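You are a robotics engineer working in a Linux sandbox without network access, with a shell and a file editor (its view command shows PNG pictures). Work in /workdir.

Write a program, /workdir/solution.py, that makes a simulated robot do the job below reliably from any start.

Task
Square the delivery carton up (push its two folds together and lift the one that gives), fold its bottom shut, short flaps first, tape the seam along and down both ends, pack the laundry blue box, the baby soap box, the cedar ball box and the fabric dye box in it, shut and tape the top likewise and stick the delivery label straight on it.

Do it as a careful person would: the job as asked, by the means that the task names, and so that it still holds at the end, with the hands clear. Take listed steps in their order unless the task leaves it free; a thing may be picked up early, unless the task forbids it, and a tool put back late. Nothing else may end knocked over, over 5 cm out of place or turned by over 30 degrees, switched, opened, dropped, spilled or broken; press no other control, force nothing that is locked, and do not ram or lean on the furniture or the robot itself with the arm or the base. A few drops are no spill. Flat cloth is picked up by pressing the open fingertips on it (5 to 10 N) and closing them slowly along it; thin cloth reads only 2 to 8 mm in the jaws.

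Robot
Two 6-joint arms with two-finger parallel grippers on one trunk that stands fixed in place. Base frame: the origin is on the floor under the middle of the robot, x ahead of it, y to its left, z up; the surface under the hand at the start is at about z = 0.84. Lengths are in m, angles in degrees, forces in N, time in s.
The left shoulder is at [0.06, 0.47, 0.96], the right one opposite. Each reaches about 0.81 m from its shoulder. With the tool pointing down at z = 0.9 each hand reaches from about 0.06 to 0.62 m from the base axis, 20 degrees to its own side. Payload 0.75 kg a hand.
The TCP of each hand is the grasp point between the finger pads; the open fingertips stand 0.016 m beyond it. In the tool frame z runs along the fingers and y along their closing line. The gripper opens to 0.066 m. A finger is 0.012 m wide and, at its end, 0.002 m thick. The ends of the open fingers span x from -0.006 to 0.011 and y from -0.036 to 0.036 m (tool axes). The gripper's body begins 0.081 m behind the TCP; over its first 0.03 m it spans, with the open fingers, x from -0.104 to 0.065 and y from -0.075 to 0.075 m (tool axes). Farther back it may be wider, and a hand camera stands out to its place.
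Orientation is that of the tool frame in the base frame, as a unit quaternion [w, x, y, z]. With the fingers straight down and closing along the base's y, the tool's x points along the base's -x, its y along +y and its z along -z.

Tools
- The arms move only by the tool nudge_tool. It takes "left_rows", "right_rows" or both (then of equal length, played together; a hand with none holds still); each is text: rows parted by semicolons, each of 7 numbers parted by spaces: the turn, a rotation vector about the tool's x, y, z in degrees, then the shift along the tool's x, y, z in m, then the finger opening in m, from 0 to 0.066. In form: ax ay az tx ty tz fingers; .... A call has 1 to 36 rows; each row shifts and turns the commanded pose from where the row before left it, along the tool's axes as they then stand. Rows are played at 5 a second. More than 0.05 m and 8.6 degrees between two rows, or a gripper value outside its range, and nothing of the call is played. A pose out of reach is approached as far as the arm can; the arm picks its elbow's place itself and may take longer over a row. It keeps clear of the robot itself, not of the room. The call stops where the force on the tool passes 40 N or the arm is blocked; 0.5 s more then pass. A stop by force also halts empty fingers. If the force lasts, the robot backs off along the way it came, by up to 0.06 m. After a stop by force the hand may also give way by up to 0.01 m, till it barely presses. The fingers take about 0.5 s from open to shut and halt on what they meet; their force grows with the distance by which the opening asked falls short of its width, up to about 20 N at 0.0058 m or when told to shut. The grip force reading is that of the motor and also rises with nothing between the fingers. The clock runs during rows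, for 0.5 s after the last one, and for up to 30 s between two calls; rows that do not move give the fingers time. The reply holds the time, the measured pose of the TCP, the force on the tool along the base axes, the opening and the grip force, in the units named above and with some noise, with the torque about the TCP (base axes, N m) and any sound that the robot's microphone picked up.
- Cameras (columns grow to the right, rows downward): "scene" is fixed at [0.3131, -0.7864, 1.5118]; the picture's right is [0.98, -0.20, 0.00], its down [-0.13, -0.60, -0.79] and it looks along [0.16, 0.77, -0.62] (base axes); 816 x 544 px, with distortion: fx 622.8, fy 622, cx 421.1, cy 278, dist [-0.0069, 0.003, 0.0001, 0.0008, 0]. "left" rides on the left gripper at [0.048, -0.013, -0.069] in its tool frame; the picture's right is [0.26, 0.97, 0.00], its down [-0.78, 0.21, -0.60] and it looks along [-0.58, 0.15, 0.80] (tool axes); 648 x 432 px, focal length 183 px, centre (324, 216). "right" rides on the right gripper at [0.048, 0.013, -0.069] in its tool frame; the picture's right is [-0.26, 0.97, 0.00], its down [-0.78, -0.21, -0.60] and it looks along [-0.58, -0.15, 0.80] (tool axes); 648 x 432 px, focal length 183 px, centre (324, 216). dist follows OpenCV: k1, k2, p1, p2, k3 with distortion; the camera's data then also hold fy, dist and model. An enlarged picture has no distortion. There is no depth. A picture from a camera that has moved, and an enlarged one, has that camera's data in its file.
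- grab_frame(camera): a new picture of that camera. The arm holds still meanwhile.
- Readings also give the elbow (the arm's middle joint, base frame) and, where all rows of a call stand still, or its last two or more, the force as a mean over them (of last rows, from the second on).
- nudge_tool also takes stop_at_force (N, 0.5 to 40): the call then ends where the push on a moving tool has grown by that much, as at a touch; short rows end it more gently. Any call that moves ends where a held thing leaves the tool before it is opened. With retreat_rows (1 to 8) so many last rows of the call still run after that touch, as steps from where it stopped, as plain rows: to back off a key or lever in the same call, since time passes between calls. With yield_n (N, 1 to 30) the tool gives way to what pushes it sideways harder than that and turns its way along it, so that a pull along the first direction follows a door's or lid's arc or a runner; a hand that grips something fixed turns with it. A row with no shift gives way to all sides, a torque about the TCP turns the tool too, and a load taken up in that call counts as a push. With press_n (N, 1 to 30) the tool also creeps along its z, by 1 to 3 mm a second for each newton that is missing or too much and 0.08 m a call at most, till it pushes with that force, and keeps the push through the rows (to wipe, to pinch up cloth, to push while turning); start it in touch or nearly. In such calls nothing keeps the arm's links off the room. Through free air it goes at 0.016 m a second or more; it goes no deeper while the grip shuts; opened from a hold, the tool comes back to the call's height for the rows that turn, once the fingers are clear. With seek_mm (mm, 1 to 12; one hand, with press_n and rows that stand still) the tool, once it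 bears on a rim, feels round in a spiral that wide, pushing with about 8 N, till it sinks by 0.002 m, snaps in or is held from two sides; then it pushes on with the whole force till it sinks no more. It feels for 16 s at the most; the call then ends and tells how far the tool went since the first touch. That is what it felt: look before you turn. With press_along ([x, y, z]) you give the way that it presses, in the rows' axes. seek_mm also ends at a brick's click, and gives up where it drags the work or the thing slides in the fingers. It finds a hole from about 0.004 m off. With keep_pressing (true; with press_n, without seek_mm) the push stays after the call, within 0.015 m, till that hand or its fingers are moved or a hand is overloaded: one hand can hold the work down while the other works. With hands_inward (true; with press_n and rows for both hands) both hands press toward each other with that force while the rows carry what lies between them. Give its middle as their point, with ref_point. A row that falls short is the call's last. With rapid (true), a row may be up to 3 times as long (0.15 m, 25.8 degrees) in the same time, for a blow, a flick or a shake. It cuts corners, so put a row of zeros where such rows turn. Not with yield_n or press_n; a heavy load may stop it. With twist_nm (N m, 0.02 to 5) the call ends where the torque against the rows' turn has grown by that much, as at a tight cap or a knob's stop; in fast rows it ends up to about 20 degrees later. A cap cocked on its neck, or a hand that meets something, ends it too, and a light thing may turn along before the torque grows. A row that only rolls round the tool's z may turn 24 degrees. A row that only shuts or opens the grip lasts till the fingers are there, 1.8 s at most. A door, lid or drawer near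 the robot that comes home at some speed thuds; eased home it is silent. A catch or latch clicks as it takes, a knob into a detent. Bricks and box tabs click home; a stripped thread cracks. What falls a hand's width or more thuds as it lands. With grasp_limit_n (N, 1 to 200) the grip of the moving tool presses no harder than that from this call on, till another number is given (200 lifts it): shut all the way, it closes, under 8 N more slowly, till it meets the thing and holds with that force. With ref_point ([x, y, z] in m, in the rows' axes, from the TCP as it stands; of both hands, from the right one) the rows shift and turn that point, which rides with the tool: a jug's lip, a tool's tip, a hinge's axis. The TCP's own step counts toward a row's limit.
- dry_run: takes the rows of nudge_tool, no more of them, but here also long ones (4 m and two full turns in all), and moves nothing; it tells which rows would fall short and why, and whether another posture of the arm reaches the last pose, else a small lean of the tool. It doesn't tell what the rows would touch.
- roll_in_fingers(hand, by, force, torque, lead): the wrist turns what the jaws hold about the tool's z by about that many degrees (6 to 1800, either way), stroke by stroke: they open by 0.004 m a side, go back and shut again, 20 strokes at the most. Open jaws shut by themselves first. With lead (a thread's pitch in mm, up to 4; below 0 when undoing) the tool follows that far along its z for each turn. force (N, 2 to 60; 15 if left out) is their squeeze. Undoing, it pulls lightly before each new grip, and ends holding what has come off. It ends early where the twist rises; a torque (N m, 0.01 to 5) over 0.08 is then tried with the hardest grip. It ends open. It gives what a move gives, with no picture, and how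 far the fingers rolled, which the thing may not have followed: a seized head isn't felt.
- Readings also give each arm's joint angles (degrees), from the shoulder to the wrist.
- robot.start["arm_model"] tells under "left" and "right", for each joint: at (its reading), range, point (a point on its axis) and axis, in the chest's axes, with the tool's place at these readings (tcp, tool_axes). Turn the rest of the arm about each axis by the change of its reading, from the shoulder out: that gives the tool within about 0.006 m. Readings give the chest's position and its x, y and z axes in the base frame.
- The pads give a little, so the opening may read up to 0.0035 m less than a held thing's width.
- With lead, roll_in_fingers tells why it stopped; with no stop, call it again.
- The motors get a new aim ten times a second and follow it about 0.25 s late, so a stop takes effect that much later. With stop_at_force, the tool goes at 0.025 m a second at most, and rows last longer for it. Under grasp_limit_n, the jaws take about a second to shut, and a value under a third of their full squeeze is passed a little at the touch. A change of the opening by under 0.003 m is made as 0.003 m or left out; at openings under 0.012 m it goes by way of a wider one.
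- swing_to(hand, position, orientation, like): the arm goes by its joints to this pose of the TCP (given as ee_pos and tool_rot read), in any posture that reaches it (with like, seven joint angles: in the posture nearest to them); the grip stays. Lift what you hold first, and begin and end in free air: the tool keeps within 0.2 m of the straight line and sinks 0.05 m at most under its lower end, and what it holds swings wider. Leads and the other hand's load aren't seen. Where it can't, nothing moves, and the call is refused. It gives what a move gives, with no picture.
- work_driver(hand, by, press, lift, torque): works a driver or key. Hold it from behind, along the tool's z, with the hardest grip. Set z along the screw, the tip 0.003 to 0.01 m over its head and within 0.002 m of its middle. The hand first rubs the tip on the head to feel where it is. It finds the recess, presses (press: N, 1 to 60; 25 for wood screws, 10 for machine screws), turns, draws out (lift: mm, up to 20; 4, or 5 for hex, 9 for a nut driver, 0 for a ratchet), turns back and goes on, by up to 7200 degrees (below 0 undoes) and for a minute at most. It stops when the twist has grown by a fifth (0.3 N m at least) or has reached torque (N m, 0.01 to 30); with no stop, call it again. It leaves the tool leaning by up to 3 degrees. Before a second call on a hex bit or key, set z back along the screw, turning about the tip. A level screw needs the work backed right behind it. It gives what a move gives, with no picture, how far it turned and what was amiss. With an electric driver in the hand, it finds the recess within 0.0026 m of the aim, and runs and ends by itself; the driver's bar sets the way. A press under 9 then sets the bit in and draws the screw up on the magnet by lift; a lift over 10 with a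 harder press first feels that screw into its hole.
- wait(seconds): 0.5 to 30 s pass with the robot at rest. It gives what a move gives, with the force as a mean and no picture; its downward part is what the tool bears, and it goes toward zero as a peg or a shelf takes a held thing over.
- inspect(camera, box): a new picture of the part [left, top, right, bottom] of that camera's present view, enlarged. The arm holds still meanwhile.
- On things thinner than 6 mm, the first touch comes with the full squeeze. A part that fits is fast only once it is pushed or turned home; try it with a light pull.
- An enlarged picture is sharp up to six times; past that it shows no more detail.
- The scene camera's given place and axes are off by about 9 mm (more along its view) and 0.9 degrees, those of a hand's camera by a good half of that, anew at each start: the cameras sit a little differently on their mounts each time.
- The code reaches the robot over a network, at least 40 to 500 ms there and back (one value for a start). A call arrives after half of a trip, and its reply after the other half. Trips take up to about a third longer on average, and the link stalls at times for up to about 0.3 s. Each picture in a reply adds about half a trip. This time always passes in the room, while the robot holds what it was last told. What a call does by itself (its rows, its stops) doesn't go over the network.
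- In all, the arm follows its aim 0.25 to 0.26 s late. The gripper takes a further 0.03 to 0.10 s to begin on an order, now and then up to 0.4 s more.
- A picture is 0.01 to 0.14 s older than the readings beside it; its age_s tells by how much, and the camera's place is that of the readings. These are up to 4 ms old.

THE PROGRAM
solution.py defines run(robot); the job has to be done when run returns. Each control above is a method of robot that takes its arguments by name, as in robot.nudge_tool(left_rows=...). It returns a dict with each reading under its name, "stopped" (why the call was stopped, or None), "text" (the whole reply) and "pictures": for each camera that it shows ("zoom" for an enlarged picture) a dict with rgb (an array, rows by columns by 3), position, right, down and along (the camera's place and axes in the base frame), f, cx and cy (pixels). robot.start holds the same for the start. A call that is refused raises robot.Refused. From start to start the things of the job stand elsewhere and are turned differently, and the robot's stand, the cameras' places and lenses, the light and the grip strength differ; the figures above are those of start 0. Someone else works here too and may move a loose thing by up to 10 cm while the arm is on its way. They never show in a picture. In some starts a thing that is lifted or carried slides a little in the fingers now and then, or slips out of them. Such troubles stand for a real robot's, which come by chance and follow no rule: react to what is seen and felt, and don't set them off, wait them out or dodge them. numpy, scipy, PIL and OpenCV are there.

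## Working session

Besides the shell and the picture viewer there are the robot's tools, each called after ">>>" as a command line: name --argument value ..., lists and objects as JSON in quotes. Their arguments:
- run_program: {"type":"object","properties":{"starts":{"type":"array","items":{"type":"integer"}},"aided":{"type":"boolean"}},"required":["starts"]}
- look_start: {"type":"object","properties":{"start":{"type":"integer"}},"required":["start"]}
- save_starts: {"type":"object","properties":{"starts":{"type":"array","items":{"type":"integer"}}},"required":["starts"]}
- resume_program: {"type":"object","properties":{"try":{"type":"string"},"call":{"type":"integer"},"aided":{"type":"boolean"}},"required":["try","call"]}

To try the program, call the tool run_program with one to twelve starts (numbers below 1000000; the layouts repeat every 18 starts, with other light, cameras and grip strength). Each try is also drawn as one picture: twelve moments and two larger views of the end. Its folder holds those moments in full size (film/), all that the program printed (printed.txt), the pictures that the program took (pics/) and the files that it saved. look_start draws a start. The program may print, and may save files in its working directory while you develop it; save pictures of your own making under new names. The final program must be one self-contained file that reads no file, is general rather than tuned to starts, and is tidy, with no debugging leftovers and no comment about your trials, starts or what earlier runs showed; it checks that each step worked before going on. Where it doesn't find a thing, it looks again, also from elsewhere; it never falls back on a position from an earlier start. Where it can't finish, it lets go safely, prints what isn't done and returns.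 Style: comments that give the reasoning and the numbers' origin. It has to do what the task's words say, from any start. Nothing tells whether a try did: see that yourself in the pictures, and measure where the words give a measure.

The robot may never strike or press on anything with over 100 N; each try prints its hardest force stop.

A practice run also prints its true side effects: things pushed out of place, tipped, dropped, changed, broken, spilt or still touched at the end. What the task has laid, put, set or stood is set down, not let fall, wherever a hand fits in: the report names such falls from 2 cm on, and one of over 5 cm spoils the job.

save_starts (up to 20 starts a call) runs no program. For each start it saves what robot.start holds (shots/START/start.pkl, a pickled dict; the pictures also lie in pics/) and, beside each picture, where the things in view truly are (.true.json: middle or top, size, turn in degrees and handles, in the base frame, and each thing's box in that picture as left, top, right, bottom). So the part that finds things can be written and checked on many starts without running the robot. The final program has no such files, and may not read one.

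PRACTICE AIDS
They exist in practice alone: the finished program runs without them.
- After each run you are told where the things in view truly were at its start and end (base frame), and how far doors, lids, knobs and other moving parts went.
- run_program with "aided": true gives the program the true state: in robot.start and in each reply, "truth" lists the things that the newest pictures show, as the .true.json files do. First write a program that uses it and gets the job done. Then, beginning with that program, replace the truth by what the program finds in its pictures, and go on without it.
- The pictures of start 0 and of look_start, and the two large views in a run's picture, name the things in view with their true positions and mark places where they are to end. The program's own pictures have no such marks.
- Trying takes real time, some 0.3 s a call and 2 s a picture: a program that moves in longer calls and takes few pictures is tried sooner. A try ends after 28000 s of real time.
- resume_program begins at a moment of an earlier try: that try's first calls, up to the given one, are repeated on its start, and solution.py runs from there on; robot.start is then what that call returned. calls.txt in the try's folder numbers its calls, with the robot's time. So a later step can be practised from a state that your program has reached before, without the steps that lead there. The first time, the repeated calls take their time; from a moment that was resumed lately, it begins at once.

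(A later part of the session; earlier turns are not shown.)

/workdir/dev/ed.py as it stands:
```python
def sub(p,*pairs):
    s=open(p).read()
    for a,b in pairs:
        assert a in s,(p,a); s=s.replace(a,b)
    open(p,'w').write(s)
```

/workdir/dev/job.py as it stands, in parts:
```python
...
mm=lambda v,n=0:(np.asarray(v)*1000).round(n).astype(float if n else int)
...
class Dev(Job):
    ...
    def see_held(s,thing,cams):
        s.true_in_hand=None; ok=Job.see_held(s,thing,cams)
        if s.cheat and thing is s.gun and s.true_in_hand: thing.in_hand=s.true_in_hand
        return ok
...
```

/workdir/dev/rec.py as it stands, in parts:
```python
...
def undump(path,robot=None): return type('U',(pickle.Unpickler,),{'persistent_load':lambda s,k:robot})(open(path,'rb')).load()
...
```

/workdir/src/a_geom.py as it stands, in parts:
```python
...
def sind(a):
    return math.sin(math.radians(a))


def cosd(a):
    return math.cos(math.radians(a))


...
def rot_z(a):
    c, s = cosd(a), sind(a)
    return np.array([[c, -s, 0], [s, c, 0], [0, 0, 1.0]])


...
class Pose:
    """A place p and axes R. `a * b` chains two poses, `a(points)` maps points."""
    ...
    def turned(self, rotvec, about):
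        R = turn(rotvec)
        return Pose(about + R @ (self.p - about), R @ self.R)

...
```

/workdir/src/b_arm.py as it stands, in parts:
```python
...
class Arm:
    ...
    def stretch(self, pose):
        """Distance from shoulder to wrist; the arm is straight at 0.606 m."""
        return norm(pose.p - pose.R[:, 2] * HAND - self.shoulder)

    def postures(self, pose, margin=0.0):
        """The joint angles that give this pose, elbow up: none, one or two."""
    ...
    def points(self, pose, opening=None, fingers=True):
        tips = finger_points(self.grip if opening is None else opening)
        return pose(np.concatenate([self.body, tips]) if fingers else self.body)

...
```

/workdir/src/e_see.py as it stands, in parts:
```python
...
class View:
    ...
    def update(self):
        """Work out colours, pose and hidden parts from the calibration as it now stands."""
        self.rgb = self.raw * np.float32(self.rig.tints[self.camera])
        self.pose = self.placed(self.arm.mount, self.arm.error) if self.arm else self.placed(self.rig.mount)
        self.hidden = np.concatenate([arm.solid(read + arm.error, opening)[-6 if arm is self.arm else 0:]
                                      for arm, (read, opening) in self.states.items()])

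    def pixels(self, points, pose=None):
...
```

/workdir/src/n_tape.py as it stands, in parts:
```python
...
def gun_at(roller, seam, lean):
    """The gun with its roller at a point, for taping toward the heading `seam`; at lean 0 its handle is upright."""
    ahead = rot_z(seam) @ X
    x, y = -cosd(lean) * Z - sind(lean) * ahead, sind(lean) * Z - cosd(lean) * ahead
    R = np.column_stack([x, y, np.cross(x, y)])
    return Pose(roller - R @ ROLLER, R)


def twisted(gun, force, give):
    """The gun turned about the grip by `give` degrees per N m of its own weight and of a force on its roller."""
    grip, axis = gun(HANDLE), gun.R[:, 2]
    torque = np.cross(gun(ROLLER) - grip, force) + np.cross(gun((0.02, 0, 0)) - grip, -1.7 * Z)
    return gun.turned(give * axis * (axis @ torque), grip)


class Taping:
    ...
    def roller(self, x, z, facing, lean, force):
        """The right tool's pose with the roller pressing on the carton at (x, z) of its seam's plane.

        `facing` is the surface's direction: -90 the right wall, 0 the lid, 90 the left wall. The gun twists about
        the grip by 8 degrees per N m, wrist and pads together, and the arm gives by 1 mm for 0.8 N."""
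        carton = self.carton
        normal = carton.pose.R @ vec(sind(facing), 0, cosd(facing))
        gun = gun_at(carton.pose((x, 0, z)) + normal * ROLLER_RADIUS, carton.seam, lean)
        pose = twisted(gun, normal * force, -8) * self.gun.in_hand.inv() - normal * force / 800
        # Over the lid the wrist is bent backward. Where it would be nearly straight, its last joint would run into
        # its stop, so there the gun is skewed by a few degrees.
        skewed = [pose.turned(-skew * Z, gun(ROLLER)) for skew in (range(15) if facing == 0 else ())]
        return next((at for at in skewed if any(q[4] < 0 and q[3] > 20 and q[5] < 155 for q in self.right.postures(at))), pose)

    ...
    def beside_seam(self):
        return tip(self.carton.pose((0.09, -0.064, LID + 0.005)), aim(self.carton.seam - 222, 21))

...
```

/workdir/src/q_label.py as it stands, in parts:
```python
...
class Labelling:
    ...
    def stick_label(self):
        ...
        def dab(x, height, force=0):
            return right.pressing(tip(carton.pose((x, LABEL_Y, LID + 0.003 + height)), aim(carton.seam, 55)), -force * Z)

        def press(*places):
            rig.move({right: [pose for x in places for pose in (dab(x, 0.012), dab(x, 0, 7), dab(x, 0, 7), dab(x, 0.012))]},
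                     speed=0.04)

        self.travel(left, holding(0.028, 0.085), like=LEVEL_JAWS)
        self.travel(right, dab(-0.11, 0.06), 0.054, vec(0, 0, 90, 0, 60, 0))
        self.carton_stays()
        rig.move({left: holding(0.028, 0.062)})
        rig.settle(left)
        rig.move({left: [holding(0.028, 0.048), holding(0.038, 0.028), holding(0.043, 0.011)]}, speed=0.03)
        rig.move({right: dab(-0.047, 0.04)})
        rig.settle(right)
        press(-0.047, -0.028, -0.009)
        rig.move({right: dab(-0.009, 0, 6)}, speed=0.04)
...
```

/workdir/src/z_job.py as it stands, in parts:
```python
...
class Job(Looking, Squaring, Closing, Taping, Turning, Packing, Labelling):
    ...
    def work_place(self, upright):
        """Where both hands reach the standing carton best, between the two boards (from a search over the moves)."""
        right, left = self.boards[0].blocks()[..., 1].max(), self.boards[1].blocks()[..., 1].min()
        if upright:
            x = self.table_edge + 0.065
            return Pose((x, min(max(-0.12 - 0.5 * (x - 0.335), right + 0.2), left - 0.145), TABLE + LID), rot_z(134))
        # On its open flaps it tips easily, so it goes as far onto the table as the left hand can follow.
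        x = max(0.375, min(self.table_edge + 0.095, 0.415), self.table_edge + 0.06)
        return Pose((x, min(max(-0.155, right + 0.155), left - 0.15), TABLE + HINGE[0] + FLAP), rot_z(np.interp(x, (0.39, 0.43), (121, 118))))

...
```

```bash
cd /workdir; cat > /tmp/l4.py <<'E'
import sys,glob; sys.path.insert(0,'/workdir/dev')
from job import *
class R: 
    _n=0; start={}
    class Refused(Exception): pass
j=undump('/workdir/runs/110_start4/trouble_649.pkl',R()); r=j.right; L=j.left
r.error*=0
def need(x,z,facing,lean,force):
    carton=j.carton
    normal = carton.pose.R @ vec(sind(facing), 0, cosd(facing))
    gun = gun_at(carton.pose((x, 0, z)) + normal * ROLLER_RADIUS, carton.seam, lean)
    pose = twisted(gun, normal * force, -8) * j.gun.in_hand.inv() - normal * force / 800
    for k in range(40):
        if any(q[4] < 0 and q[3] > 20 and q[5] < 155 for q in r.postures(pose.turned(-k*Z,gun(ROLLER)))): return k
    return -1
for (x,y) in ((.339,-.125),(.335,-.099),(.385,-.137),(.38,-.165),(.435,-.17)):
  for seam in (134,130,126):
    c=j.carton; c.pose=Pose((x,y,.892),rot_z(seam))
    sk=[need(*s) for s in ((-END + 0.006, LID + 0.005, 0, 30, 0),(-END+.008,LID,0,30,5),(-.07,LID,0,21,5),(-.03,LID,0,12,5),(.015,LID,0,18,5),(.06,LID,0,24,5),(END-.013,LID,0,30,5))]
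    st=[r.stretch(j.roller(*s)) for s in ((-END - 0.05, LID + 0.01, -90, -48, 0),(-END,TAIL,-90,-55,6.5),(END,TAIL,90,85,5.5))]
    lab=L.stretch(tip(c.pose((0.028,0.036,LID+.085)),aim(c.seam-180,22,90))), r.stretch(tip(c.pose((-0.11,0.036,LID+.06)),aim(c.seam,55)))
    print(x,y,seam,sk,np.round(st,3),np.round(lab,3),round(L.stretch(j.beside_seam()),3),[q.round().astype(int).tolist() for q in r.postures(j.roller(END,TAIL,90,85,5.5))])
E
python3 /tmp/l4.py; cat src/p_pack.py
```

```text
0.339 -0.125 134 [2, 2, 1, 0, 0, 0, 0] [0.437 0.392 0.484] [0.489 0.495] 0.388 [[97, 44, 86, -116, 62, -132], [97, 44, 86, 64, -62, 48]]
0.339 -0.125 130 [0, 0, 0, 0, 0, 0, 0] [0.412 0.368 0.505] [0.48 0.48] 0.402 [[95, 47, 79, -112, 62, -137], [95, 47, 79, 68, -62, 43]]
0.339 -0.125 126 [0, 0, 0, 0, 0, 0, 0] [0.388 0.345 0.527] [0.471 0.466] 0.418 [[94, 51, 71, -109, 63, -142], [94, 51, 71, 71, -63, 38]]
0.335 -0.099 134 [0, 0, 0, 0, 0, 0, 0] [0.433 0.39  0.51 ] [0.464 0.5  ] 0.367 [[97, 48, 77, -114, 60, -137], [97, 48, 77, 66, -60, 43]]
0.335 -0.099 130 [0, 0, 0, 0, 0, 0, 0] [0.408 0.366 0.532] [0.455 0.485] 0.381 [[95, 52, 69, -110, 61, -142], [95, 52, 69, 70, -61, 38]]
0.335 -0.099 126 [0, 0, 0, 0, 0, 0, 0] [0.383 0.342 0.553] [0.447 0.471] 0.398 [[94, 56, 60, -106, 61, -148], [94, 56, 60, 74, -61, 32]]
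0.385 -0.137 134 [7, 8, 7, 6, 0, 0, 0] [0.482 0.437 0.468] [0.511 0.531] 0.428 [[91, 42, 90, -122, 60, -127], [91, 42, 90, 58, -60, 53]]
0.385 -0.137 130 [3, 4, 3, 2, 0, 0, 0] [0.458 0.414 0.491] [0.503 0.516] 0.443 [[90, 45, 83, -118, 60, -132], [90, 45, 83, 62, -60, 48]]
0.385 -0.137 126 [0, 0, 0, 0, 0, 0, 0] [0.433 0.391 0.514] [0.495 0.502] 0.459 [[89, 49, 76, -114, 60, -137], [89, 49, 76, 66, -60, 43]]
0.38 -0.165 134 [10, 10, 9, 8, 0, 0, 0] [0.479 0.433 0.441] [0.535 0.519] 0.444 [[92, 38, 98, -123, 62, -124], [92, 38, 98, 57, -62, 56]]
0.38 -0.165 130 [6, 6, 5, 4, 0, 0, 0] [0.456 0.41  0.463] [0.527 0.505] 0.459 [[91, 41, 92, -119, 62, -128], [91, 41, 92, 61, -62, 52]]
0.38 -0.165 126 [2, 2, 1, 0, 0, 0, 0] [0.432 0.387 0.486] [0.519 0.491] 0.474 [[89, 44, 85, -116, 62, -133], [89, 44, 85, 64, -62, 47]]
0.435 -0.17 134 [14, 14, 14, 13, 5, 0, 0] [0.533 0.488 0.437] [0.556 0.567] 0.486 [[85, 37, 99, -130, 59, -120], [85, 37, 99, 50, -59, 60]]
0.435 -0.17 130 [10, 10, 10, 9, 1, 0, 0] [0.509 0.465 0.461] [0.549 0.553] 0.502 [[84, 41, 93, -126, 58, -124], [84, 41, 93, 54, -58, 56]]
0.435 -0.17 126 [6, 6, 6, 5, 0, 0, 0] [0.485 0.442 0.485] [0.543 0.539] 0.518 [[83, 44, 85, -121, 58, -130], [83, 44, 85, 59, -58, 50]]
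from o_turn import *
# ---------------------------------------------------------------- packing

SPREAD = -39  # where the long flaps rest after spreading
LEAN = 22  # the right hand holds a box leaning this far along it, so that its camera block fits in the carton
BOX_GRIP = 10  # N; both hands squeeze a box at once, and together no harder than one can
FLOOR = 2 * CARD - LID


def right_grip(box):
    """The right tool in a box's axes: deep and near the middle, so that it keeps the box if that slides a little."""
    return tip(vec(0.009, 0, box.size[2] / 2 - 0.021), aim(180, 90 - LEAN))


class Packing:
    def spread_long_flaps(self):
        """The hand is as wide as the carton, so both long flaps are bent outward first, at once for balance.

        A finger's edge lies across each flap's rim and presses toward the crease, so that friction holds it there."""
        carton, rig, left, right = self.carton, self.rig, self.left, self.right

        def at(arm, angle, share, dip):
            if arm is left:
                flap, R, edge = carton.flap(FAR, angle), aim(carton.seam - 207, dip), vec(0.0155, -0.035, -0.008)
            else:
                flap, R, edge = carton.flap(NEAR, angle), aim(carton.seam - 90, 58), vec(0.0155, 0, -0.008)
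            pose = Pose(flap((-0.082 * arm.side, FLAP, -CARD / 2)) - R @ edge, R)
            force = flap.R @ vec(0, -np.interp(-angle, (20, 65), (5, 1)), 0.76 * crease_force(-angle))
            return arm.pressing(pose, force * share)

        dip = next((dip for dip in range(50, 32, -3) if left.stretch(at(left, -45, 1, dip)) < REACH), 32)
        inward = {arm: carton.pose.R[:, 1] * arm.side for arm in rig.arms}
        for arm in (right, left):
            self.travel(arm, at(arm, 0, 0, dip) + 0.025 * Z + 0.004 * inward[arm], OPEN)
        self.carton_stays()
        rig.settle(*rig.arms)
        rig.move({arm: at(arm, 0, 0, dip) + 0.003 * Z for arm in rig.arms}, speed=0.04)
        rig.move({arm: [at(arm, angle, 1, dip) for angle in sweep(0, -58)] for arm in rig.arms}, speed=0.05)
        self.dwell()
        rig.move({arm: [at(arm, angle, 0, dip) + 0.004 * Z for angle in sweep(-58, -30)] + [at(arm, -30, 0, dip) + 0.03 * Z]
                  for arm in rig.arms}, speed=0.08)
        carton.flaps[TOP, [FAR, NEAR]] = SPREAD

    def box_grip(self, box):
        """How the left hand takes the box: by its rear half, with the camera block trailing."""
        left = self.left
        others = self.blocks(without=box)
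        options = []
        for flip, dip, skew, bank in itertools.product((0, 180), (50, 45, 55), (0, 8, -8, 16, -16), (0, 8, -8)):
            frame = box.pose * Pose(R=rot_z(flip))
            pose = tip(frame((-0.014, 0, box.size[2] / 2 - 0.021)), frame.R @ rot_x(bank) @ aim(skew, dip, 180))
            way = [pose + 0.07 * Z, pose + 0.035 * Z, pose]
            for course in left.courses(way):
                gap = min(gap_to(left, q, others) for q in course)
                options.append((1000 * min(gap, 0.01) - abs(skew) / 6 - abs(bank) / 3 - abs(dip - 50) / 6
                                - 500 * max(0, max(map(left.stretch, way)) - REACH), frame, pose, course[0]))
        if not options:
            raise Trouble(f'the {box.name} is out of reach')
        _, box.pose, pose, like = max(options, key=lambda option: option[0])
        return pose, like

    def pick_box(self, box):
        rig, left = self.rig, self.left
        for _ in range(4):
            pose, like = self.box_grip(box)
            self.travel(left, pose + 0.07 * Z, OPEN, like)
            seen = box.pose
            if self.stays(box, left):
                break
            self.find_box(box)
        else:
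            raise Trouble(f'the {box.name} does not stay where it was seen')
        pose = box.pose * seen.inv() * pose
        rig.move({left: pose + 0.03 * Z}, speed=0.1)
        rig.settle(left)
        rig.move({left: pose}, speed=0.05)
        self.grip_box(left, box)
        rig.move({left: pose + 0.07 * Z}, speed=0.08)

    def grip_box(self, arm, box):
        self.rig.move({arm: 0.0}, hold=5, grasp_limit_n=BOX_GRIP)
        if abs(arm.opening - box.size[1]) > 0.008:
            self.rig.move({arm: OPEN})
            raise Trouble(f'the {box.name} is not between the jaws')
        if box.holder:
            self.let_go(box)
        self.carry(arm, box, 0.06)

    def find_box(self, box):
        """Look for a box that has been moved, or has fallen and may have rolled onto another side."""
        views, near = [self.shot('scene')], box.pose.p
        for swerve in (0, 35, -35):
            views.append(self.watch(self.left, vec(*near[:2], TABLE), 0.3, swerve, 60))
            near = spot(views, box.colours, box.pose.p[:2] - 0.2, box.pose.p[:2] + 0.2, TABLE + 0.03, 0.04)
            tries = [Thing(box.name, box.colours, size) for size in (box.size, box.size[[0, 2, 1]])]
            before, box.pose = box.pose, None
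            scores = [self.search(it, views, Pose(vec(*near[:2], self.support(near) + it.size[2] / 2)), 0.024, range(0, 180, 15))
                      for it in tries]
            box.pose = before
            if max(scores):
                vars(box).update(vars(tries[int(scores[1] > scores[0] + 0.05)]))
                return
        raise Trouble(f'the {box.name} was not found')

    def handing_place(self, box):
        """Where both hands reach the box: as near the open carton's middle as can be, in case it falls."""
        carton, left, right = self.carton, self.left, self.right
        blocks = self.blocks()
        for along, across, pitch, toward in itertools.product(np.arange(0.03, 0.2, 0.015), (0.015, 0.04), (-10, 0, 12, 25, 40),
                                                              (-85, -78, -95, -65)):
            height = HINGE[1] + FLAP + 0.05 + box.size[0] / 2 * sind(abs(pitch))
            place = Pose(carton.pose((along, across, height)), rot_z(toward) @ rot_y(pitch))
            ways = {left: [place * box.in_hand.inv()], right: [(place * right_grip(box)).ahead(-back) for back in (0, 0.06)]}
            if all(max(map(arm.stretch, way)) < REACH and any(gap_to(arm, course[0], blocks) > 0.025 for course in arm.courses(way))
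                   for arm, way in ways.items()):
                return place
        self.put_box_back(box)

    def put_box_back(self, box):
        self.set_down(box, box.pose, OPEN)
        raise Trouble(f'the {box.name} did not sit well in the left hand')

    def hand_over(self, box):
        """Only the right arm reaches down into the carton, so it takes the box from the left hand."""
        rig, left, right = self.rig, self.left, self.right
        for _ in range(3):
            place, before = self.handing_place(box), box.in_hand
            self.travel(left, place * before.inv())
            rig.settle(left)
            self.travel(right, (place * right_grip(box)).ahead(-0.06), OPEN, like=vec(60, 0, 90, 0, 90, 10))
            if self.see_held(box, self.shots('left', 'right')) and norm(turn_of(before.R.T @ box.in_hand.R)) < 12:
                break
            self.see_held(box, [self.watch(right, place.p, 0.25, 20, 20), *self.shots('left', 'scene')])
        else:
            self.put_box_back(box)
        take = left.pose * box.in_hand * right_grip(box)
        rig.move({right: take.ahead(-0.035)}, speed=0.06)
        rig.settle(right)
        rig.move({right: take}, speed=0.04)
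        self.grip_box(right, box)
        rig.move({left: [OPEN, left.goal - box.pose.R[:, 0] * 0.05, left.goal - box.pose.R[:, 0] * 0.13 + 0.03 * Z]})

    def stow(self, box, end, side):
        """Set the box down in a quarter of the carton. The hand leans toward the middle both ways."""
        carton, rig, right = self.carton, self.rig, self.right

        def at(x, y, height):
            """However the box has swung in the jaws, the hand keeps its lean; the lowest corner is at that height."""
            R = rot_x(18 * side) @ rot_z(90 + 90 * end) @ right_grip(box).R
            corners = box.in_hand(box.parts[0]) @ R.T
            return carton.pose * Pose(vec(x * end, y * side, FLOOR + height) - vec(*corners.mean(0)[:2], corners[:, 2].min()), R)

        self.travel(right, at(0.04, 0.02, 0.1), like=vec(40, 0, 90, 0, 90, -13 + 90 * end))
        self.carton_stays()
        self.see_held(box, self.shots('right', 'left'))
        way = [at(0.04, 0.02, 0.1), at(0.046, 0.027, 0.05)]
        rig.move({right: way[1]}, speed=0.08)
        rig.settle(right)
        # If the arm is held back, the box stands on one that has fallen in; there is room for that under the lid.
        for y, height in ((0.031, 0.025), (0.034, 0.006)):
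            rig.move({right: at(0.046, y, height)}, speed=0.04)
            if right.pose.p[2] > right.goal.p[2] + 0.007:
                rig.move({right: right.pose - 0.002 * Z}, speed=0.04)
                break
        self.let_go(box)
        rig.move({right: float(box.size[1] + 0.008)}, hold=2)
        rig.move({right: way[::-1]}, speed=0.08)

    def pack(self, box, end, side):
        if not box.holder:
            self.pick_box(box)
        if box.holder is self.left:
            self.hand_over(box)
        self.stow(box, end, side)
        self.account_for(box)

    def account_for(self, box):
        """After a box has left the hands: it is in the carton, and needs no place any more, or else on the table."""
        for arm in self.rig.arms:
            self.rig.move({arm: OPEN}, grasp_limit_n=200)
        if self.is_packed(box):
            box.pose = None
        else:
            self.find_box(box)

    def is_packed(self, box):
        """Whether a fifth of a box's top, by its colour, shows within the carton from above."""
        carton = self.carton
        points = carton.pose([(x, y, FLOOR + 0.03) for x in np.arange(-0.1, 0.101, 0.005) for y in np.arange(-0.065, 0.066, 0.005)])
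        for swerve in (None, 0, 40):
            view = self.shot('right') if swerve is None else self.watch(self.right, carton.pose.p, 0.26, swerve, 78)
            shown = likeness(view.sample(view.pixels(points)), box.colours)[view.sees(points, carton.blocks())]
            print('packed', box.name, (shown > 0.5).sum() * 0.005 ** 2 / (box.size[0] * box.size[1]))
            if (shown > 0.5).sum() * 0.005 ** 2 > box.size[0] * box.size[1] / 5:
                return True
        return False
```

```bash
cd /workdir; python3 - <<'E'
import sys; sys.path.insert(0,'dev')
from ed import *
sub('src/z_job.py',("TABLE + LID), rot_z(134))","TABLE + LID), rot_z(np.interp(x, (0.335, 0.435), (134, 130))))"))
sub('src/n_tape.py',("range(15) if facing == 0","range(22) if facing == 0"))
sub('src/q_label.py',("dab(-0.11, 0.06), 0.054, vec(0, 0, 90, 0, 60, 0))","dab(-0.095, 0.07), 0.054, vec(20, 20, 80, 30, 95, -115))"))
E
cat src/e_see.py; grep -h "see gun held" runs/110_start*/log.txt | cut -c1-100 | awk '{print}' | head -70
```

```text
from d_ways import *
# ---------------------------------------------------------------- pictures

# Colours as log(red/green) and log(blue/green), measured in pictures: the ends of the stretch that each takes up from
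# light to shade, and how far it scatters. Then its least and most brightness; the table's white reads 180 to 255.
COLOURS = {
    'card': ((0.11, -0.22), (0.2, -0.33), 0.085, 22, 240),
    'tan': ((0.12, -0.25), (0.12, -0.25), 0.14, 60, 240),  # card, before a camera's cast is known
    'tape': ((0.29, -0.47), (0.43, -0.95), 0.12, 20, 240),
    'red': ((0.55, 0.02), (1.25, -0.12), 0.17, 20, 240),
    'blue': ((-0.33, 0.45), (-0.9, 0.85), 0.17, 20, 240),
    'pink': ((0.22, 0.16), (0.7, 0.42), 0.1, 30, 255),
    'green': ((-0.3, -0.25), (-0.8, -0.8), 0.15, 20, 240),
    'purple': ((0.17, 0.38), (0.45, 0.85), 0.12, 20, 255),
    'grey': ((-0.1, 0.09), (-0.12, 0.13), 0.075, 40, 150),
    'white': ((-0.02, 0.01), (-0.02, 0.02), 0.09, 140, 300),
    'dark': ((0, 0), (0, 0), 1.0, 1, 70),
}
CARD_TINT = vec(0.125, 0, -0.24)  # how card reads in a camera without a cast


def likeness(rgb, names):
    """From 0 to 1: how much colours look like one of those named."""
    log = np.log(rgb + 4)
    chroma, bright = log[..., ::2] - log[..., 1:2], rgb.mean(-1)
    best = 0
    for name in names:
        start, end, scatter, darkest, brightest = COLOURS[name]
        way = vec(*end) - start
        off = chroma - start
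        off = off - np.clip(off @ way / (way @ way + 1e-9), 0, 1)[..., None] * way
        lit = np.clip((bright / darkest - 0.8) / 0.3, 0, 1) * np.clip((1.1 - bright / brightest) / 0.2, 0, 1)
        best = np.maximum(best, lit / (1 + ((off * off).sum(-1) / scatter ** 2) ** 2))
    return best


def nudged(change, about):
    """The small motion given as a shift in mm and a turn in degrees about a point."""
    return Pose(change[:3] / 1000).turned(change[3:], about + change[:3] / 1000) if change.any() else Pose()


class View:
    """A picture, where its camera truly was, and what of the robot stood in its way."""

    def __init__(self, picture, rig, camera):
        self.camera, self.arm = camera, {arm.name: arm for arm in rig.arms}.get(camera)
        self.rig, self.states = rig, {arm: (arm.read, arm.opening) for arm in rig.arms}
        self.told = Pose(picture['position'], np.column_stack([picture[key] for key in ('right', 'down', 'along')]))
        if self.arm:
            self.told = self.arm.forward(self.arm.read, self.arm.drawn).inv() * self.told
        self.focal = vec(picture['f'], picture.get('fy', picture['f']))
        self.centre, self.lens = vec(picture['cx'], picture['cy']) - 0.5, picture.get('dist')
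        self.raw = cv2.GaussianBlur(picture['rgb'].astype(np.float32), (0, 0), 0.7)
        self.size = vec(*self.raw.shape[1::-1])
        self.update()

    def placed(self, mount, error=None, base=None):
        """The camera's pose, if it sits off by `mount`, its arm's readings lack `error` and the arm stands at `base`."""
        pose = nudged(mount, self.told.p) * self.told
        return self.arm.forward(self.states[self.arm][0] + error, base) * pose if self.arm else pose

    def update(self):
        """Work out colours, pose and hidden parts from the calibration as it now stands."""
        self.rgb = self.raw * np.float32(self.rig.tints[self.camera])
        self.pose = self.placed(self.arm.mount, self.arm.error) if self.arm else self.placed(self.rig.mount)
        self.hidden = np.concatenate([arm.solid(read + arm.error, opening)[-6 if arm is self.arm else 0:]
                                      for arm, (read, opening) in self.states.items()])

    def pixels(self, points, pose=None):
        pose = pose or self.pose
        seen = (points - pose.p) @ pose.R
        flat = seen[..., :2] / np.maximum(seen[..., 2:], 1e-3)
        if self.lens is not None:
            (k1, k2, p1, p2, k3), r = self.lens, np.minimum((flat * flat).sum(-1, keepdims=True), 2)
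            flat = flat * (1 + r * (k1 + r * (k2 + r * k3)) + 2 * (flat @ vec(p2, p1))[..., None]) + r * vec(p2, p1)
        return self.centre + self.focal * flat

    def inside(self, pixels):
        return ((pixels > 3) & (pixels < self.size - 4)).all(-1)

    def sees(self, points, blocks=()):
        hidden = np.concatenate([self.hidden, blocks]) if len(blocks) else self.hidden
        return self.inside(self.pixels(points)) & ~ray_hits(self.pose.p, points, hidden, 0.99)

    def sample(self, pixels, image=None):
        flat = pixels.reshape(-1, pixels.shape[-2], 2).astype(np.float32)
        values = cv2.remap(self.rgb if image is None else image, flat, None, cv2.INTER_LINEAR, borderMode=cv2.BORDER_REPLICATE)
        return values.reshape(pixels.shape[:-1] + values.shape[2:])


class Outline:
    """Points along the outline of some blocks as a camera sees it, each with the way out of it in the picture."""

    def __init__(self, view, blocks, others=(), step=0.008):
        ends = np.array([(8 * i + a, 8 * i + b) for i in range(len(blocks)) for a, b in EDGES])
        corners = blocks.reshape(-1, 3)
        counts = (np.linalg.norm(corners[ends[:, 0]] - corners[ends[:, 1]], axis=1) / step + 0.3).astype(int)
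        self.ends = np.repeat(ends, counts, 0)
        self.share = np.concatenate([(np.arange(n) + 0.5) / n for n in counts if n])[:, None]
        points, along = self.on(blocks), corners[self.ends[:, 1]] - corners[self.ends[:, 0]]
        eye = view.pose.p
        out = np.cross(along, points - eye)
        out /= np.linalg.norm(out, axis=1, keepdims=True) + 1e-12
        inward = ray_hits(eye, points + out * 0.0003, blocks)
        keep = inward != ray_hits(eye, points - out * 0.0003, blocks)
        out[inward] *= -1
        keep[keep] = ~ray_hits(eye, (points + out * 0.006)[keep], blocks)
        self.whole = keep.sum()
        for margin in (-0.003, 0.003):
            keep[keep] = view.sees((points + out * margin)[keep], others)
        self.view, self.ends, self.share, self.points, self.out = view, self.ends[keep], self.share[keep], points[keep], out[keep]
        at = view.pixels(self.points)
        normal = (view.pixels(self.points + along[keep] * 0.001) - at)[:, ::-1] * (1, -1)
        normal /= np.linalg.norm(normal, axis=1, keepdims=True) + 1e-12
        across = ((view.pixels(self.points + self.out * 0.001) - at) * normal).sum(1)
        self.at, self.normal, self.scale = at, normal * np.sign(across)[:, None], np.abs(across) + 1e-3  # px a mm

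    def on(self, blocks):
        corners = blocks.reshape(-1, 3)
        return corners[self.ends[:, 0]] * (1 - self.share) + corners[self.ends[:, 1]] * self.share

    def match(self, colours, reach):
        """Look up to `reach` mm across the outline for where the colour ends. Sets `edge` and `found`."""
        if not len(self.at):
            self.edge, self.found = self.at, np.zeros(0, bool)
            return self
        limit = np.clip(reach * self.scale, 2, 40)[:, None]
        steps = np.arange(-math.ceil(limit.max()) - 4, math.ceil(limit.max()) + 4.1, 0.5)
        line = self.at[:, None] + self.normal[:, None] * steps[:, None]
        rgb = sum(self.view.sample(line + (self.normal[:, ::-1] * (k, -k))[:, None]) for k in (-1.5, 0, 1.5)) / 3
        like = gaussian_filter1d(likeness(rgb, colours), 1.5, axis=1)
        drop = like[:, 4:-12] - like[:, 12:-4]
        best = (drop * (1 - 0.3 * np.abs(steps[8:-8]) / limit) * (np.abs(steps[8:-8]) <= limit)).argmax(1)
        rows = np.arange(len(best))
        # The edge itself is where the colour is halfway between those on either side.
        near = rgb[rows[:, None], best[:, None] + np.arange(3, 14)]
        change = near[:, :2].mean(1) - near[:, -2:].mean(1)
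        share = ((near - near[:, -2:].mean(1)[:, None]) * change[:, None]).sum(2) / ((change ** 2).sum(1)[:, None] + 1e-9)
        offset = steps[best + 8] - 2.75 + 0.5 * np.clip(share, 0, 1).sum(1)
        self.edge, self.found = self.at + self.normal * offset[:, None], drop[rows, best] > 0.4
        return self

    def misses(self, points, pose=None):
        """How many pixels the found edges lie outside these points."""
        return ((self.edge - self.view.pixels(points, pose)) * self.normal).sum(1)[self.found]


def solve(misses, values, spread, prior, tolerance, rounds=4):
    """Least squares that outliers pull little at. `misses` gives pixels; `spread` is how sure the prior is."""
    for _ in range(rounds):
        now = misses(values)
        slopes = np.array([(misses(values + step) - now) * 100 for step in np.diag(spread / 100)]).T
        # Neighbouring points of an outline err alike, so each counts as if it were good to 1.5 px only.
        weight = 1 / (1 + (now / tolerance) ** 2) / max(1.5, tolerance) ** 2
        firmness = slopes.T * weight @ slopes + np.eye(len(values))
        values = values - spread * np.linalg.solve(firmness, slopes.T @ (weight * now) + (values - prior) / spread)
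    return values, spread * np.sqrt(np.diag(np.linalg.inv(firmness)))


def fit(views, shape, prior, spread, colours, others=(), reaches=(14, 8, 4, 3), start=None, step=0.008):
    """Find the values for which the blocks `shape(values)` have the outline that the views show.

    Returns them, how sure each is, and the share of the visible outline that lies on an edge of the right colour."""
    count = len(prior)
    # Each camera may still be a little off: by 1 mm on a hand, and by 2.5 mm over the scene.
    spread = np.r_[spread, np.repeat([0.001 if view.arm else 0.0025 for view in views], 3)]
    prior = np.r_[prior, np.zeros(3 * len(views))]
    values = prior if start is None else np.r_[start, prior[count:]]
    for reach in reaches:
        blocks = shape(values[:count])
        outlines = [Outline(view, blocks, others, step).match(colours, reach) for view in views]

        def misses(values):
            blocks = shape(values[:count])
            return np.concatenate([outline.misses(outline.on(blocks) + shift)
                                   for outline, shift in zip(outlines, values[count:].reshape(-1, 3))])

        values, doubt = solve(misses, values, spread, prior, max(0.6, reach / 6), 3)
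    return values[:count], doubt[:count], (np.abs(misses(values)) < 1.3).sum() / max(sum(len(o.at) for o in outlines), 25)


def sweep_for(views, blocks, colours, reach, turns, others=(), step=0.008):
    """For each turn, the motion on the table that brings the blocks' outline best onto their colour; best first."""
    middle = blocks.mean((0, 1))
    line = np.arange(-round(reach / step), round(reach / step) + 1) * step
    shifts = np.array([(x, y, 0) for x in line for y in line])
    maps = [cv2.GaussianBlur(likeness(view.rgb, colours).astype(np.float32), (0, 0), 1.5) for view in views]
    found = []
    for angle in turns:
        motion, score = Pose().turned(angle * Z, middle), -0.1 * np.linalg.norm(shifts, axis=1)
        for view, image in zip(views, maps):
            outline = Outline(view, motion(blocks), others, step * 2)
            for side in (-1, 1) if len(outline.at) > 3 else ():
                at = view.pixels(outline.points + side * outline.out * step * 0.8 + shifts[:, None])
                score = score - side * (view.sample(at, image) * view.inside(at)).sum(1) / outline.whole
        found.append((score.max(), motion + shifts[score.argmax()]))
    return [motion for _, motion in sorted(found, key=lambda pair: -pair[0])]


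def spot(views, colours, corner, far_corner, height, size):
    """Where, at that height between two corners, a patch of about that size has most of the colours."""
    xs, ys = (np.arange(a, b, 0.008) for a, b in zip(corner, far_corner))
    points = np.array([(x, y, height) for x in xs for y in ys])
    total, count = 0, 1.0
    for view in views:
        seen = view.sees(points)
        total, count = total + seen * likeness(view.sample(view.pixels(points)), colours), count + seen
    score = cv2.blur((total / count).reshape(len(xs), len(ys)), (round(size / 0.008),) * 2)
    return points[score.argmax()]
[197] see gun held 0.59 roller err [-2 -1 -2] piv 0.2 true 0.8 [-71 17 -53]
[206] see gun held 0.51 roller err [-7 -2 -8] piv 0.7 true 2.0 [-69 21 -50]
[260] see gun held 0.53 roller err [-3 4 5] piv -4.3 true -6.1 [-71 14 -63]
[274] see gun held 0.52 roller err [-4 1 6] piv -3.3 true -5.6 [-70 17 -63]
[598] see gun held 0.71 roller err [-3 -1 15] piv 2.1 true 0.0 [-66 17 -54]
[610] see gun held 0.47 roller err [-6 -4 -5] piv 0.5 true 2.3 [-65 20 -49]
[658] see gun held 0.71 roller err [-7 3 4] piv -5.9 true -5.2 [-64 16 -60]
[671] see gun held 0.65 roller err [-4 3 5] piv -6.9 true -5.0 [-63 16 -60]
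[713] see gun held 0.59 roller err [-2 -2 1] piv -0.2 true -0.4 [-71 17 -55]
[725] see gun held 0.56 roller err [-4 -4 -11] piv -0.6 true 1.8 [-70 21 -51]
[771] see gun held 0.51 roller err [-5 6 1] piv -3.7 true -5.8 [-69 16 -62]
[785] see gun held 0.49 roller err [-4 7 -1] piv -6.3 true -5.6 [-69 16 -62]
[193] see gun held 0.63 roller err [-1 -2 0] piv -0.2 true 0.2 [-72 17 -54]
[202] see gun held 0.45 roller err [-3 -5 -5] piv -0.5 true 0.1 [-70 19 -52]
[245] see gun held 0.63 roller err [-2 0 1] piv -0.0 true -0.1 [-70 17 -54]
[562] see gun held 0.73 roller err [-2 1 17] piv 2.3 true 0.4 [-71 17 -54]
[574] see gun held 0.40 roller err [-1 -5 -1] piv 0.0 true 0.3 [-69 19 -52]
[627] see gun held 0.49 roller err [-5 5 -1] piv -8.0 true -2.2 [-69 16 -56]
[671] see gun held 0.69 roller err [-1 -1 -2] piv -0.4 true 0.6 [-72 17 -53]
[683] see gun held 0.52 roller err [-1 -5 -11] piv 0.2 true 1.9 [-71 19 -49]
[723] see gun held 0.77 roller err [-2 1 -4] piv -1.1 true 0.1 [-75 18 -54]
[192] see gun held 0.52 roller err [-3 -2 0] piv -0.8 true 0.2 [-71 17 -53]
[206] see gun held 0.39 roller err [-7 -3 -6] piv -1.5 true 0.1 [-70 18 -52]
[250] see gun held 0.62 roller err [-1 -1 -2] piv -1.0 true -0.1 [-71 16 -51]
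[571] see gun held 0.57 roller err [-3 -3 -1] piv -1.1 true 0.1 [-72 17 -54]
[587] see gun held 0.35 roller err [-5 -3 -5] piv -2.0 true -0.2 [-71 18 -53]
[628] see gun held 0.64 roller err [-2 -2 -3] piv -4.5 true -1.3 [-72 17 -54]
[188] see gun held 0.69 roller err [-1 -3 1] piv 0.0 true 0.1 [-71 17 -54]
[203] see gun held 0.46 roller err [-2 -4 -4] piv -0.8 true -0.4 [-69 19 -53]
[243] see gun held 0.80 roller err [-2 0 -1] piv -1.6 true -0.9 [-69 17 -54]
[554] see gun held 0.71 roller err [0 -2 0] piv -1.0 true -0.7 [-64 17 -55]
[568] see gun held 0.51 roller err [-4 -9 -5] piv -1.8 true -1.2 [-63 20 -55]
[616] see gun held 0.74 roller err [-1 -2 4] piv -1.6 true -2.3 [-63 16 -55]
[656] see gun held 0.75 roller err [-1 -2 0] piv -0.4 true 0.0 [-69 17 -54]
[669] see gun held 0.60 roller err [-2 -6 -6] piv -0.9 true 0.2 [-67 20 -53]
[706] see gun held 0.67 roller err [-1 -3 2] piv -0.9 true -1.5 [-67 17 -54]
[193] see gun held 0.63 roller err [-3 -3 -3] piv -0.8 true -0.5 [-68 19 -53]
[203] see gun held 0.45 roller err [2 -1 -3] piv -0.1 true -0.5 [-69 17 -52]
[246] see gun held 0.71 roller err [-4 5 -5] piv -1.4 true -1.0 [-67 13 -54]
[553] see gun held 0.66 roller err [-2 -2 -3] piv -0.7 true -0.5 [-67 18 -54]
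[565] see gun held 0.43 roller err [0 0 -5] piv -0.9 true -0.3 [-67 16 -52]
[607] see gun held 0.67 roller err [0 1 -7] piv -1.6 true -0.7 [-66 15 -54]
[238] see gun held 0.59 roller err [-3 -1 -2] piv -0.7 true 0.0 [-71 16 -54]
[251] see gun held 0.60 roller err [-5 -3 -5] piv -0.4 true 0.6 [-70 18 -53]
[296] see gun held 0.54 roller err [-3 0 0] piv -0.1 true -0.1 [-71 17 -54]
[625] see gun held 0.70 roller err [-3 2 0] piv -0.3 true 0.0 [-72 16 -54]
[641] see gun held 0.48 roller err [-3 0 -6] piv -0.6 true 0.8 [-71 17 -53]
[658] see gun held 0.87 roller err [-3 1 -9] piv -2.3 true -0.6 [-71 17 -54]
[691] see gun held 0.68 roller err [-3 0 -1] piv -0.6 true -0.0 [-72 16 -54]
[704] see gun held 0.54 roller err [-4 0 -8] piv -1.3 true 0.6 [-71 17 -53]
[725] see gun held 0.61 roller err [-3 0 -2] piv 0.1 true 0.5 [-73 17 -53]
[759] see gun held 0.63 roller err [-2 0 -3] piv -0.8 true 0.0 [-71 16 -54]
[771] see gun held 0.60 roller err [-4 0 -2] piv -0.5 true 0.1 [-70 17 -54]
[813] see gun held 0.56 roller err [-3 1 -2] piv -2.1 true -1.3 [-71 17 -56]
```

```bash
cd /workdir; ls runs/110_start0/looks | grep gun_held; python3 dev/show.py -t runs/110_start1/looks/562* ; cat dev/show.py
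```

```text
197_tape_gun_held.pkl
206_tape_gun_held.pkl
260_tape_gun_held.pkl
274_tape_gun_held.pkl
598_tape_gun_held.pkl
610_tape_gun_held.pkl
658_tape_gun_held.pkl
671_tape_gun_held.pkl
713_tape_gun_held.pkl
725_tape_gun_held.pkl
771_tape_gun_held.pkl
785_tape_gun_held.pkl
"""python3 show.py [-t] file-glob... : overlays of logged looks (-t: at the true pose)"""
from job import *
def overlay(path,true=False,w=400):
    j,V,thing,pose,P=undump(path)[:5]; pose=P if true and P else pose
    B=pose.blocks() if isinstance(pose,Carton) else pose(thing.shape); thing=next((t for t in (j.carton,j.gun,j.label,j.feeder,*j.boards,*j.boxes) if t.name==thing.name))
    return [(draw(v,[Outline(v,B,j.things(thing,True),.005).match(thing.colours,4)],crop=B,scale=w),os.path.basename(path)[:14]+' '+v.camera) for v in V]
if __name__=='__main__':
    A=[a for a in sys.argv[1:] if a[0]!='-']; o=[x for a in A for f in sorted(glob.glob('/workdir/runs/'+a+'*')) for x in overlay(f,'-t' in sys.argv)]
    sheet([i for i,_ in o],4,400,tags=[t for _,t in o])Traceback (most recent call last):
  File "/workdir/dev/show.py", line 9, in <module>
    sheet([i for i,_ in o],4,400,tags=[t for _,t in o])
    ~~~~~^^^^^^^^^^^^^^^^^^^^^^^^^^^^^^^^^^^^^^^^^^^^^^
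  File "/workdir/dev/h.py", line 147, in sheet
    w=w or ims[0].shape[1]; h=max(int(i.shape[0]*min(1,w/i.shape[1])) for i in ims); out=np.zeros((h*-(-len(ims)//cols),w*cols,3),np.uint8)
                              ~~~^^^^^^^^^^^^^^^^^^^^^^^^^^^^^^^^^^^^^^^^^^^^^^^^^^
ValueError: max() iterable argument is empty
```

View /tmp/m.png

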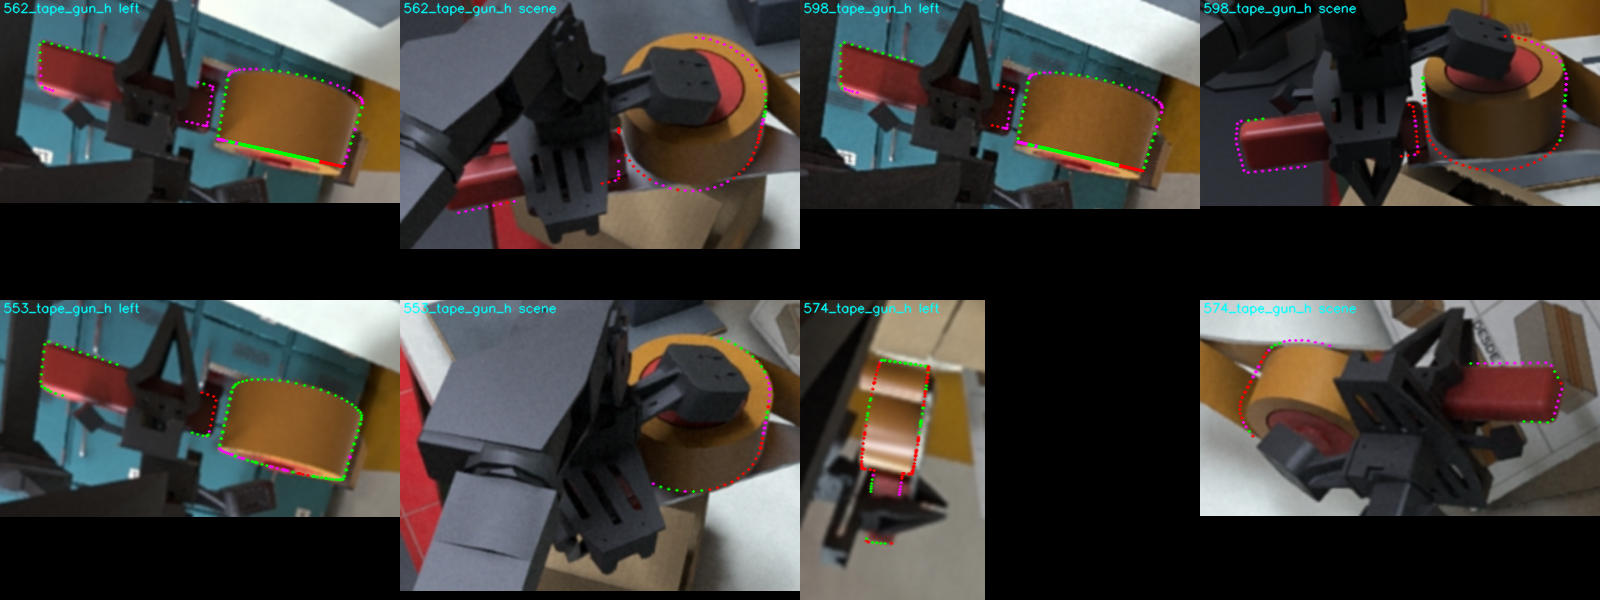

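```bash
cd /workdir; cat > dev/gh.py <<'E'
"""refit all stored gun_held looks with the present code"""
from job import *
import builtins
E=[]
for f in sorted(sum([glob.glob(f'/workdir/runs/{a}*/looks/*gun_held.pkl') for a in sys.argv[1:]],[])):
    j,V,thing,pose,P=undump(f)[:5]
    if P is None: continue
    if not hasattr(j.gun,'handle'): j.gun.handle=HANDLE
    I=j.right.pose.inv(); before=j.gun.in_hand; got={}
    j.seen=lambda t,v,p,a: got.update(p=p,a=a)
    Job.see_held(j,j.gun,V)
    e=lambda h: mm(h(ROLLER)-I(P(ROLLER)))
    show=abs(j.right.pose.R[2,2])>.95
    E.append([show,*e(I*pose),*e(I*got['p']),*e(before),got['a']])
    if max(abs(E[-1][3]),abs(E[-1][6]))>7: print(f[14:-18],'show' if show else '','old',e(I*pose),'new',e(I*got['p']),'guess',e(before),'%.2f'%got['a'])
E=np.array(E,float)
for k in (1,0):
    A=E[E[:,0]==k]; print(k,len(A),'rms old',np.sqrt((A[:,1:4]**2).mean(0)).round(1),'new',np.sqrt((A[:,4:7]**2).mean(0)).round(1),'guess',np.sqrt((A[:,7:10]**2).mean(0)).round(1),'mean new',A[:,4:7].mean(0).round(1),'agree',np.percentile(A[:,10],[0,10,50,90]).round(2))
E
cd dev; time python3 gh.py 109 110
```

```text
109_start0/looks/330 show old [-4  0 14] new [-4  0 14] guess [-2 -1 -5] 0.68
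109_start5/looks/192 show old [-2 -2 15] new [-2 -2 15] guess [-1 -1 -2] 0.70
110_start0/looks/206  old [-7 -2 -8] new [-7 -2 -8] guess [-4 -4 -9] 0.51
110_start0/looks/598 show old [-3 -1 15] new [-3 -1 15] guess [-4 -3  0] 0.71
110_start0/looks/725  old [ -4  -4 -11] new [ -4  -4 -11] guess [-3 -5 -9] 0.56
110_start1/looks/562 show old [-2  1 17] new [-2  1 17] guess [-2 -1  0] 0.73
110_start1/looks/683  old [ -1  -5 -11] new [ -1  -5 -11] guess [ -2  -2 -10] 0.52
110_start4/looks/658 show old [-3  1 -9] new [-3  1 -9] guess [-4  1  2] 0.87
110_start4/looks/704  old [-4  0 -8] new [-4  0 -8] guess [-4 -1 -4] 0.54
1 38 rms old [2.3 1.8 5.5] new [2.3 1.8 5.5] guess [2.5 2.  5.1] mean new [-2.1 -0.4  0.3] agree [0.52 0.58 0.66 0.73]
0 51 rms old [3.7 3.5 4.7] new [3.7 3.5 4.7] guess [3.7 3.6 8.9] mean new [-3.  -1.  -2.7] agree [0.31 0.4  0.55 0.71]
real	1m51.581s
user	1m47.287s
sys	0m0.355s
```

```bash
cd /workdir; python3 - <<'E'
import sys; sys.path.insert(0,'dev')
from ed import *
sub('src/e_see.py',("""        self.whole = keep.sum()
""","""        # Edges that are seen end on, or one behind the other, must not count many times over.
        first = np.unique(view.pixels(points[keep]) // 2.5, axis=0, return_index=True)[1]
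        keep[keep] = np.isin(np.arange(keep.sum()), first)
        self.whole = keep.sum()
"""))
E
cd dev; time python3 gh.py 109 110
```

```text
109_start0/looks/330 show old [-4  0 14] new [-2  0 -3] guess [-2 -1 -5] 0.60
109_start5/looks/192 show old [-2 -2 15] new [ 0 -2 -1] guess [-1 -1 -2] 0.62
110_start0/looks/206  old [-7 -2 -8] new [-7 -3 -8] guess [-4 -4 -9] 0.40
110_start0/looks/598 show old [-3 -1 15] new [-3  0 -2] guess [-4 -3  0] 0.57
110_start0/looks/658  old [-7  3  4] new [-4  3  9] guess [-7  2 34] 0.76
110_start0/looks/725  old [ -4  -4 -11] new [-5 -4 -9] guess [-3 -5 -9] 0.45
110_start1/looks/562 show old [-2  1 17] new [-1 -1 -1] guess [-2 -1  0] 0.66
110_start1/looks/683  old [ -1  -5 -11] new [-2 -4 -9] guess [ -2  -2 -10] 0.52
110_start14/looks/206  old [-7 -3 -6] new [-8 -3 -8] guess [-3 -4 -1] 0.41
110_start4/looks/658 show old [-3  1 -9] new [-4  1 -1] guess [-4  1  2] 0.64
110_start4/looks/704  old [-4  0 -8] new [-5 -2 -7] guess [-4 -1 -4] 0.43
1 38 rms old [2.3 1.8 5.5] new [2.1 1.8 1.9] guess [2.5 2.  5.1] mean new [-1.9 -0.3 -1.4] agree [0.53 0.56 0.63 0.72]
0 51 rms old [3.7 3.5 4.7] new [3.8 3.5 4.6] guess [3.7 3.6 8.9] mean new [-3.2 -1.1 -2.3] agree [0.34 0.41 0.55 0.75]
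real	1m52.608s
user	1m48.870s
sys	0m0.540s
```

```bash
cd /workdir; cat dev/lid.py; python3 dev/lid.py 110 lid | cut -c1-260
```

```text
"""python3 dev/lid.py RUNGLOB: per strip, roller x,y / deflection / rips on lid and walls"""
from tr import *
for d in sorted(glob.glob(f'/workdir/runs/{sys.argv[1]}*')):
    old=None; o=[]; last=None
    f=open(d+'/trace.pkl','rb'); rs=[]
    while True:
        try: rs.append(pickle.load(f))
        except EOFError: break
    for r in rs:
        if not r['carton']: continue
        B=Carton(Pose(*r['carton'][:2]),*r['carton'][2:]); g=r['truth'].get('red tape gun')
        if not(r['gun'] and g):
            if o: print(d[14:],' '.join(o)); o=[]
            continue
        t=old=tmodel(fake(r['truth']),old) or old; t=canon(t,B.seam); Ti=t.pose.inv(); R=Pose(*r['arms'][1][:2])
        P=R.inv(); c=P(g['centre']); u=unit(c-P(g['handles'][0])-.0165*Y); w=unit(np.cross(u,Y)); G=R*Pose(c,np.column_stack([u,np.cross(w,u),w]))
        I=Pose(*r['gun']); goal=Pose(*r['arms'][1][2:4]); ro=(Ti(G(ROLLER))-LID*Z)*1000; df=Ti.R@((R*I)(ROLLER)-(goal*I)(ROLLER))*1000
        h=' '.join(r['heard']); n=len(re.findall(r'\brip\b',h)); key=tuple(ro.round()//3)
        on='lid' if abs(ro[0])<116 and ro[2]<15.5 else 'wall' if abs(ro[0])<130 and ro[2]<0 else None
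        if on and (key!=last or n) and (on==sys.argv[2]): o.append('%d/%d:%d%s%s'%(ro[0 if on=='lid' else 2],ro[1],df[2 if on=='lid' else 0],'r'*n,'S'*('snap' in h)))
        last=key
110_start0 -114/-10:-4 -98/-5:0r -67/-3:0 -29/-3:1r -30/-6:1 7/-11:10r 62/-9:9rr 96/-11:9r
110_start0 -102/4:-1 -106/4:5r -78/9:4r -37/7:5 -34/7:6 -33/9:6 10/6:5rS 56/3:7rr 102/3:8r
110_start0 -108/-4:-7 -107/-3:-7 -96/-6:0 -104/-8:4r -79/-3:5r -35/-6:5r -34/-7:6 -32/-5:6 10/-6:6r 58/-1:7rr 100/-4:8r 99/-3:8
110_start1 -107/0:-5 -89/5:-5r -96/2:2r -68/3:2 -25/4:3r -23/2:3 13/-3:9r 60/0:9rr 96/-4:8r 95/-3:8 95/-3:8
110_start1 -99/21:1 -100/21:5 -71/29:5 -32/27:5 15/23:5 63/25:7
110_start1 -109/1:-3 -109/-1:7r -105/1:8 -72/1:6r -35/1:6r -29/1:6 9/2:6r 58/0:7rr 100/0:8r 114/1:-6
110_start14 -109/0:-7 -100/-1:0r -108/0:5 -74/1:6r -34/1:6r -31/0:6 11/-3:6r 58/-3:7rr 97/-4:8r
110_start14 -106/5:-8 -105/6:-7 -101/2:1r -106/2:5 -74/7:6r -38/5:6r -34/7:6 11/0:6r 59/0:7rr 101/5:8r
110_start2 -107/0:1r -75/1:6r -36/0:6r -33/0:6 -34/0:6 -33/0:6 14/0:7r 59/1:7rr 101/0:9r
110_start2 -110/4:0 -110/5:5r -81/10:6r -42/7:6r -40/9:7 8/1:6r 54/4:6rr 95/3:8r
110_start2 -106/6:-7 -102/4:1r -106/2:6 -73/5:6r -34/5:5r -32/7:5 -32/4:5 -34/6:6 11/2:6r 60/2:7rr 99/2:8r
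110_start3 -110/-2:1 -102/-1:-5 -97/-2:3r -100/-1:6 -67/-1:5r -30/0:4r -31/-2:4 -32/-4:4 17/-1:5rr 65/1:7r 107/-1:9r 106/0:9
110_start3 -107/-1:-6 -108/1:-6 -102/0:3r -103/0:6 -74/0:6r -35/2:5r -30/3:6 -31/2:6 -31/2:6 11/-2:5r 57/0:7rr 101/0:8r
110_start4 -107/-2:-6 -108/0:-6 -94/4:-4r -99/2:4 -67/4:7r -29/1:7r -24/2:7 -23/2:7 -24/0:7 17/-3:8rr 56/-8:8r 95/-13:6r 94/-14:6
110_start4 -103/5:-6 -103/0:5r -102/1:7 -71/5:6r -31/3:5r -29/5:5 -29/6:5 18/0:6r 58/1:7rr 101/2:9r
```

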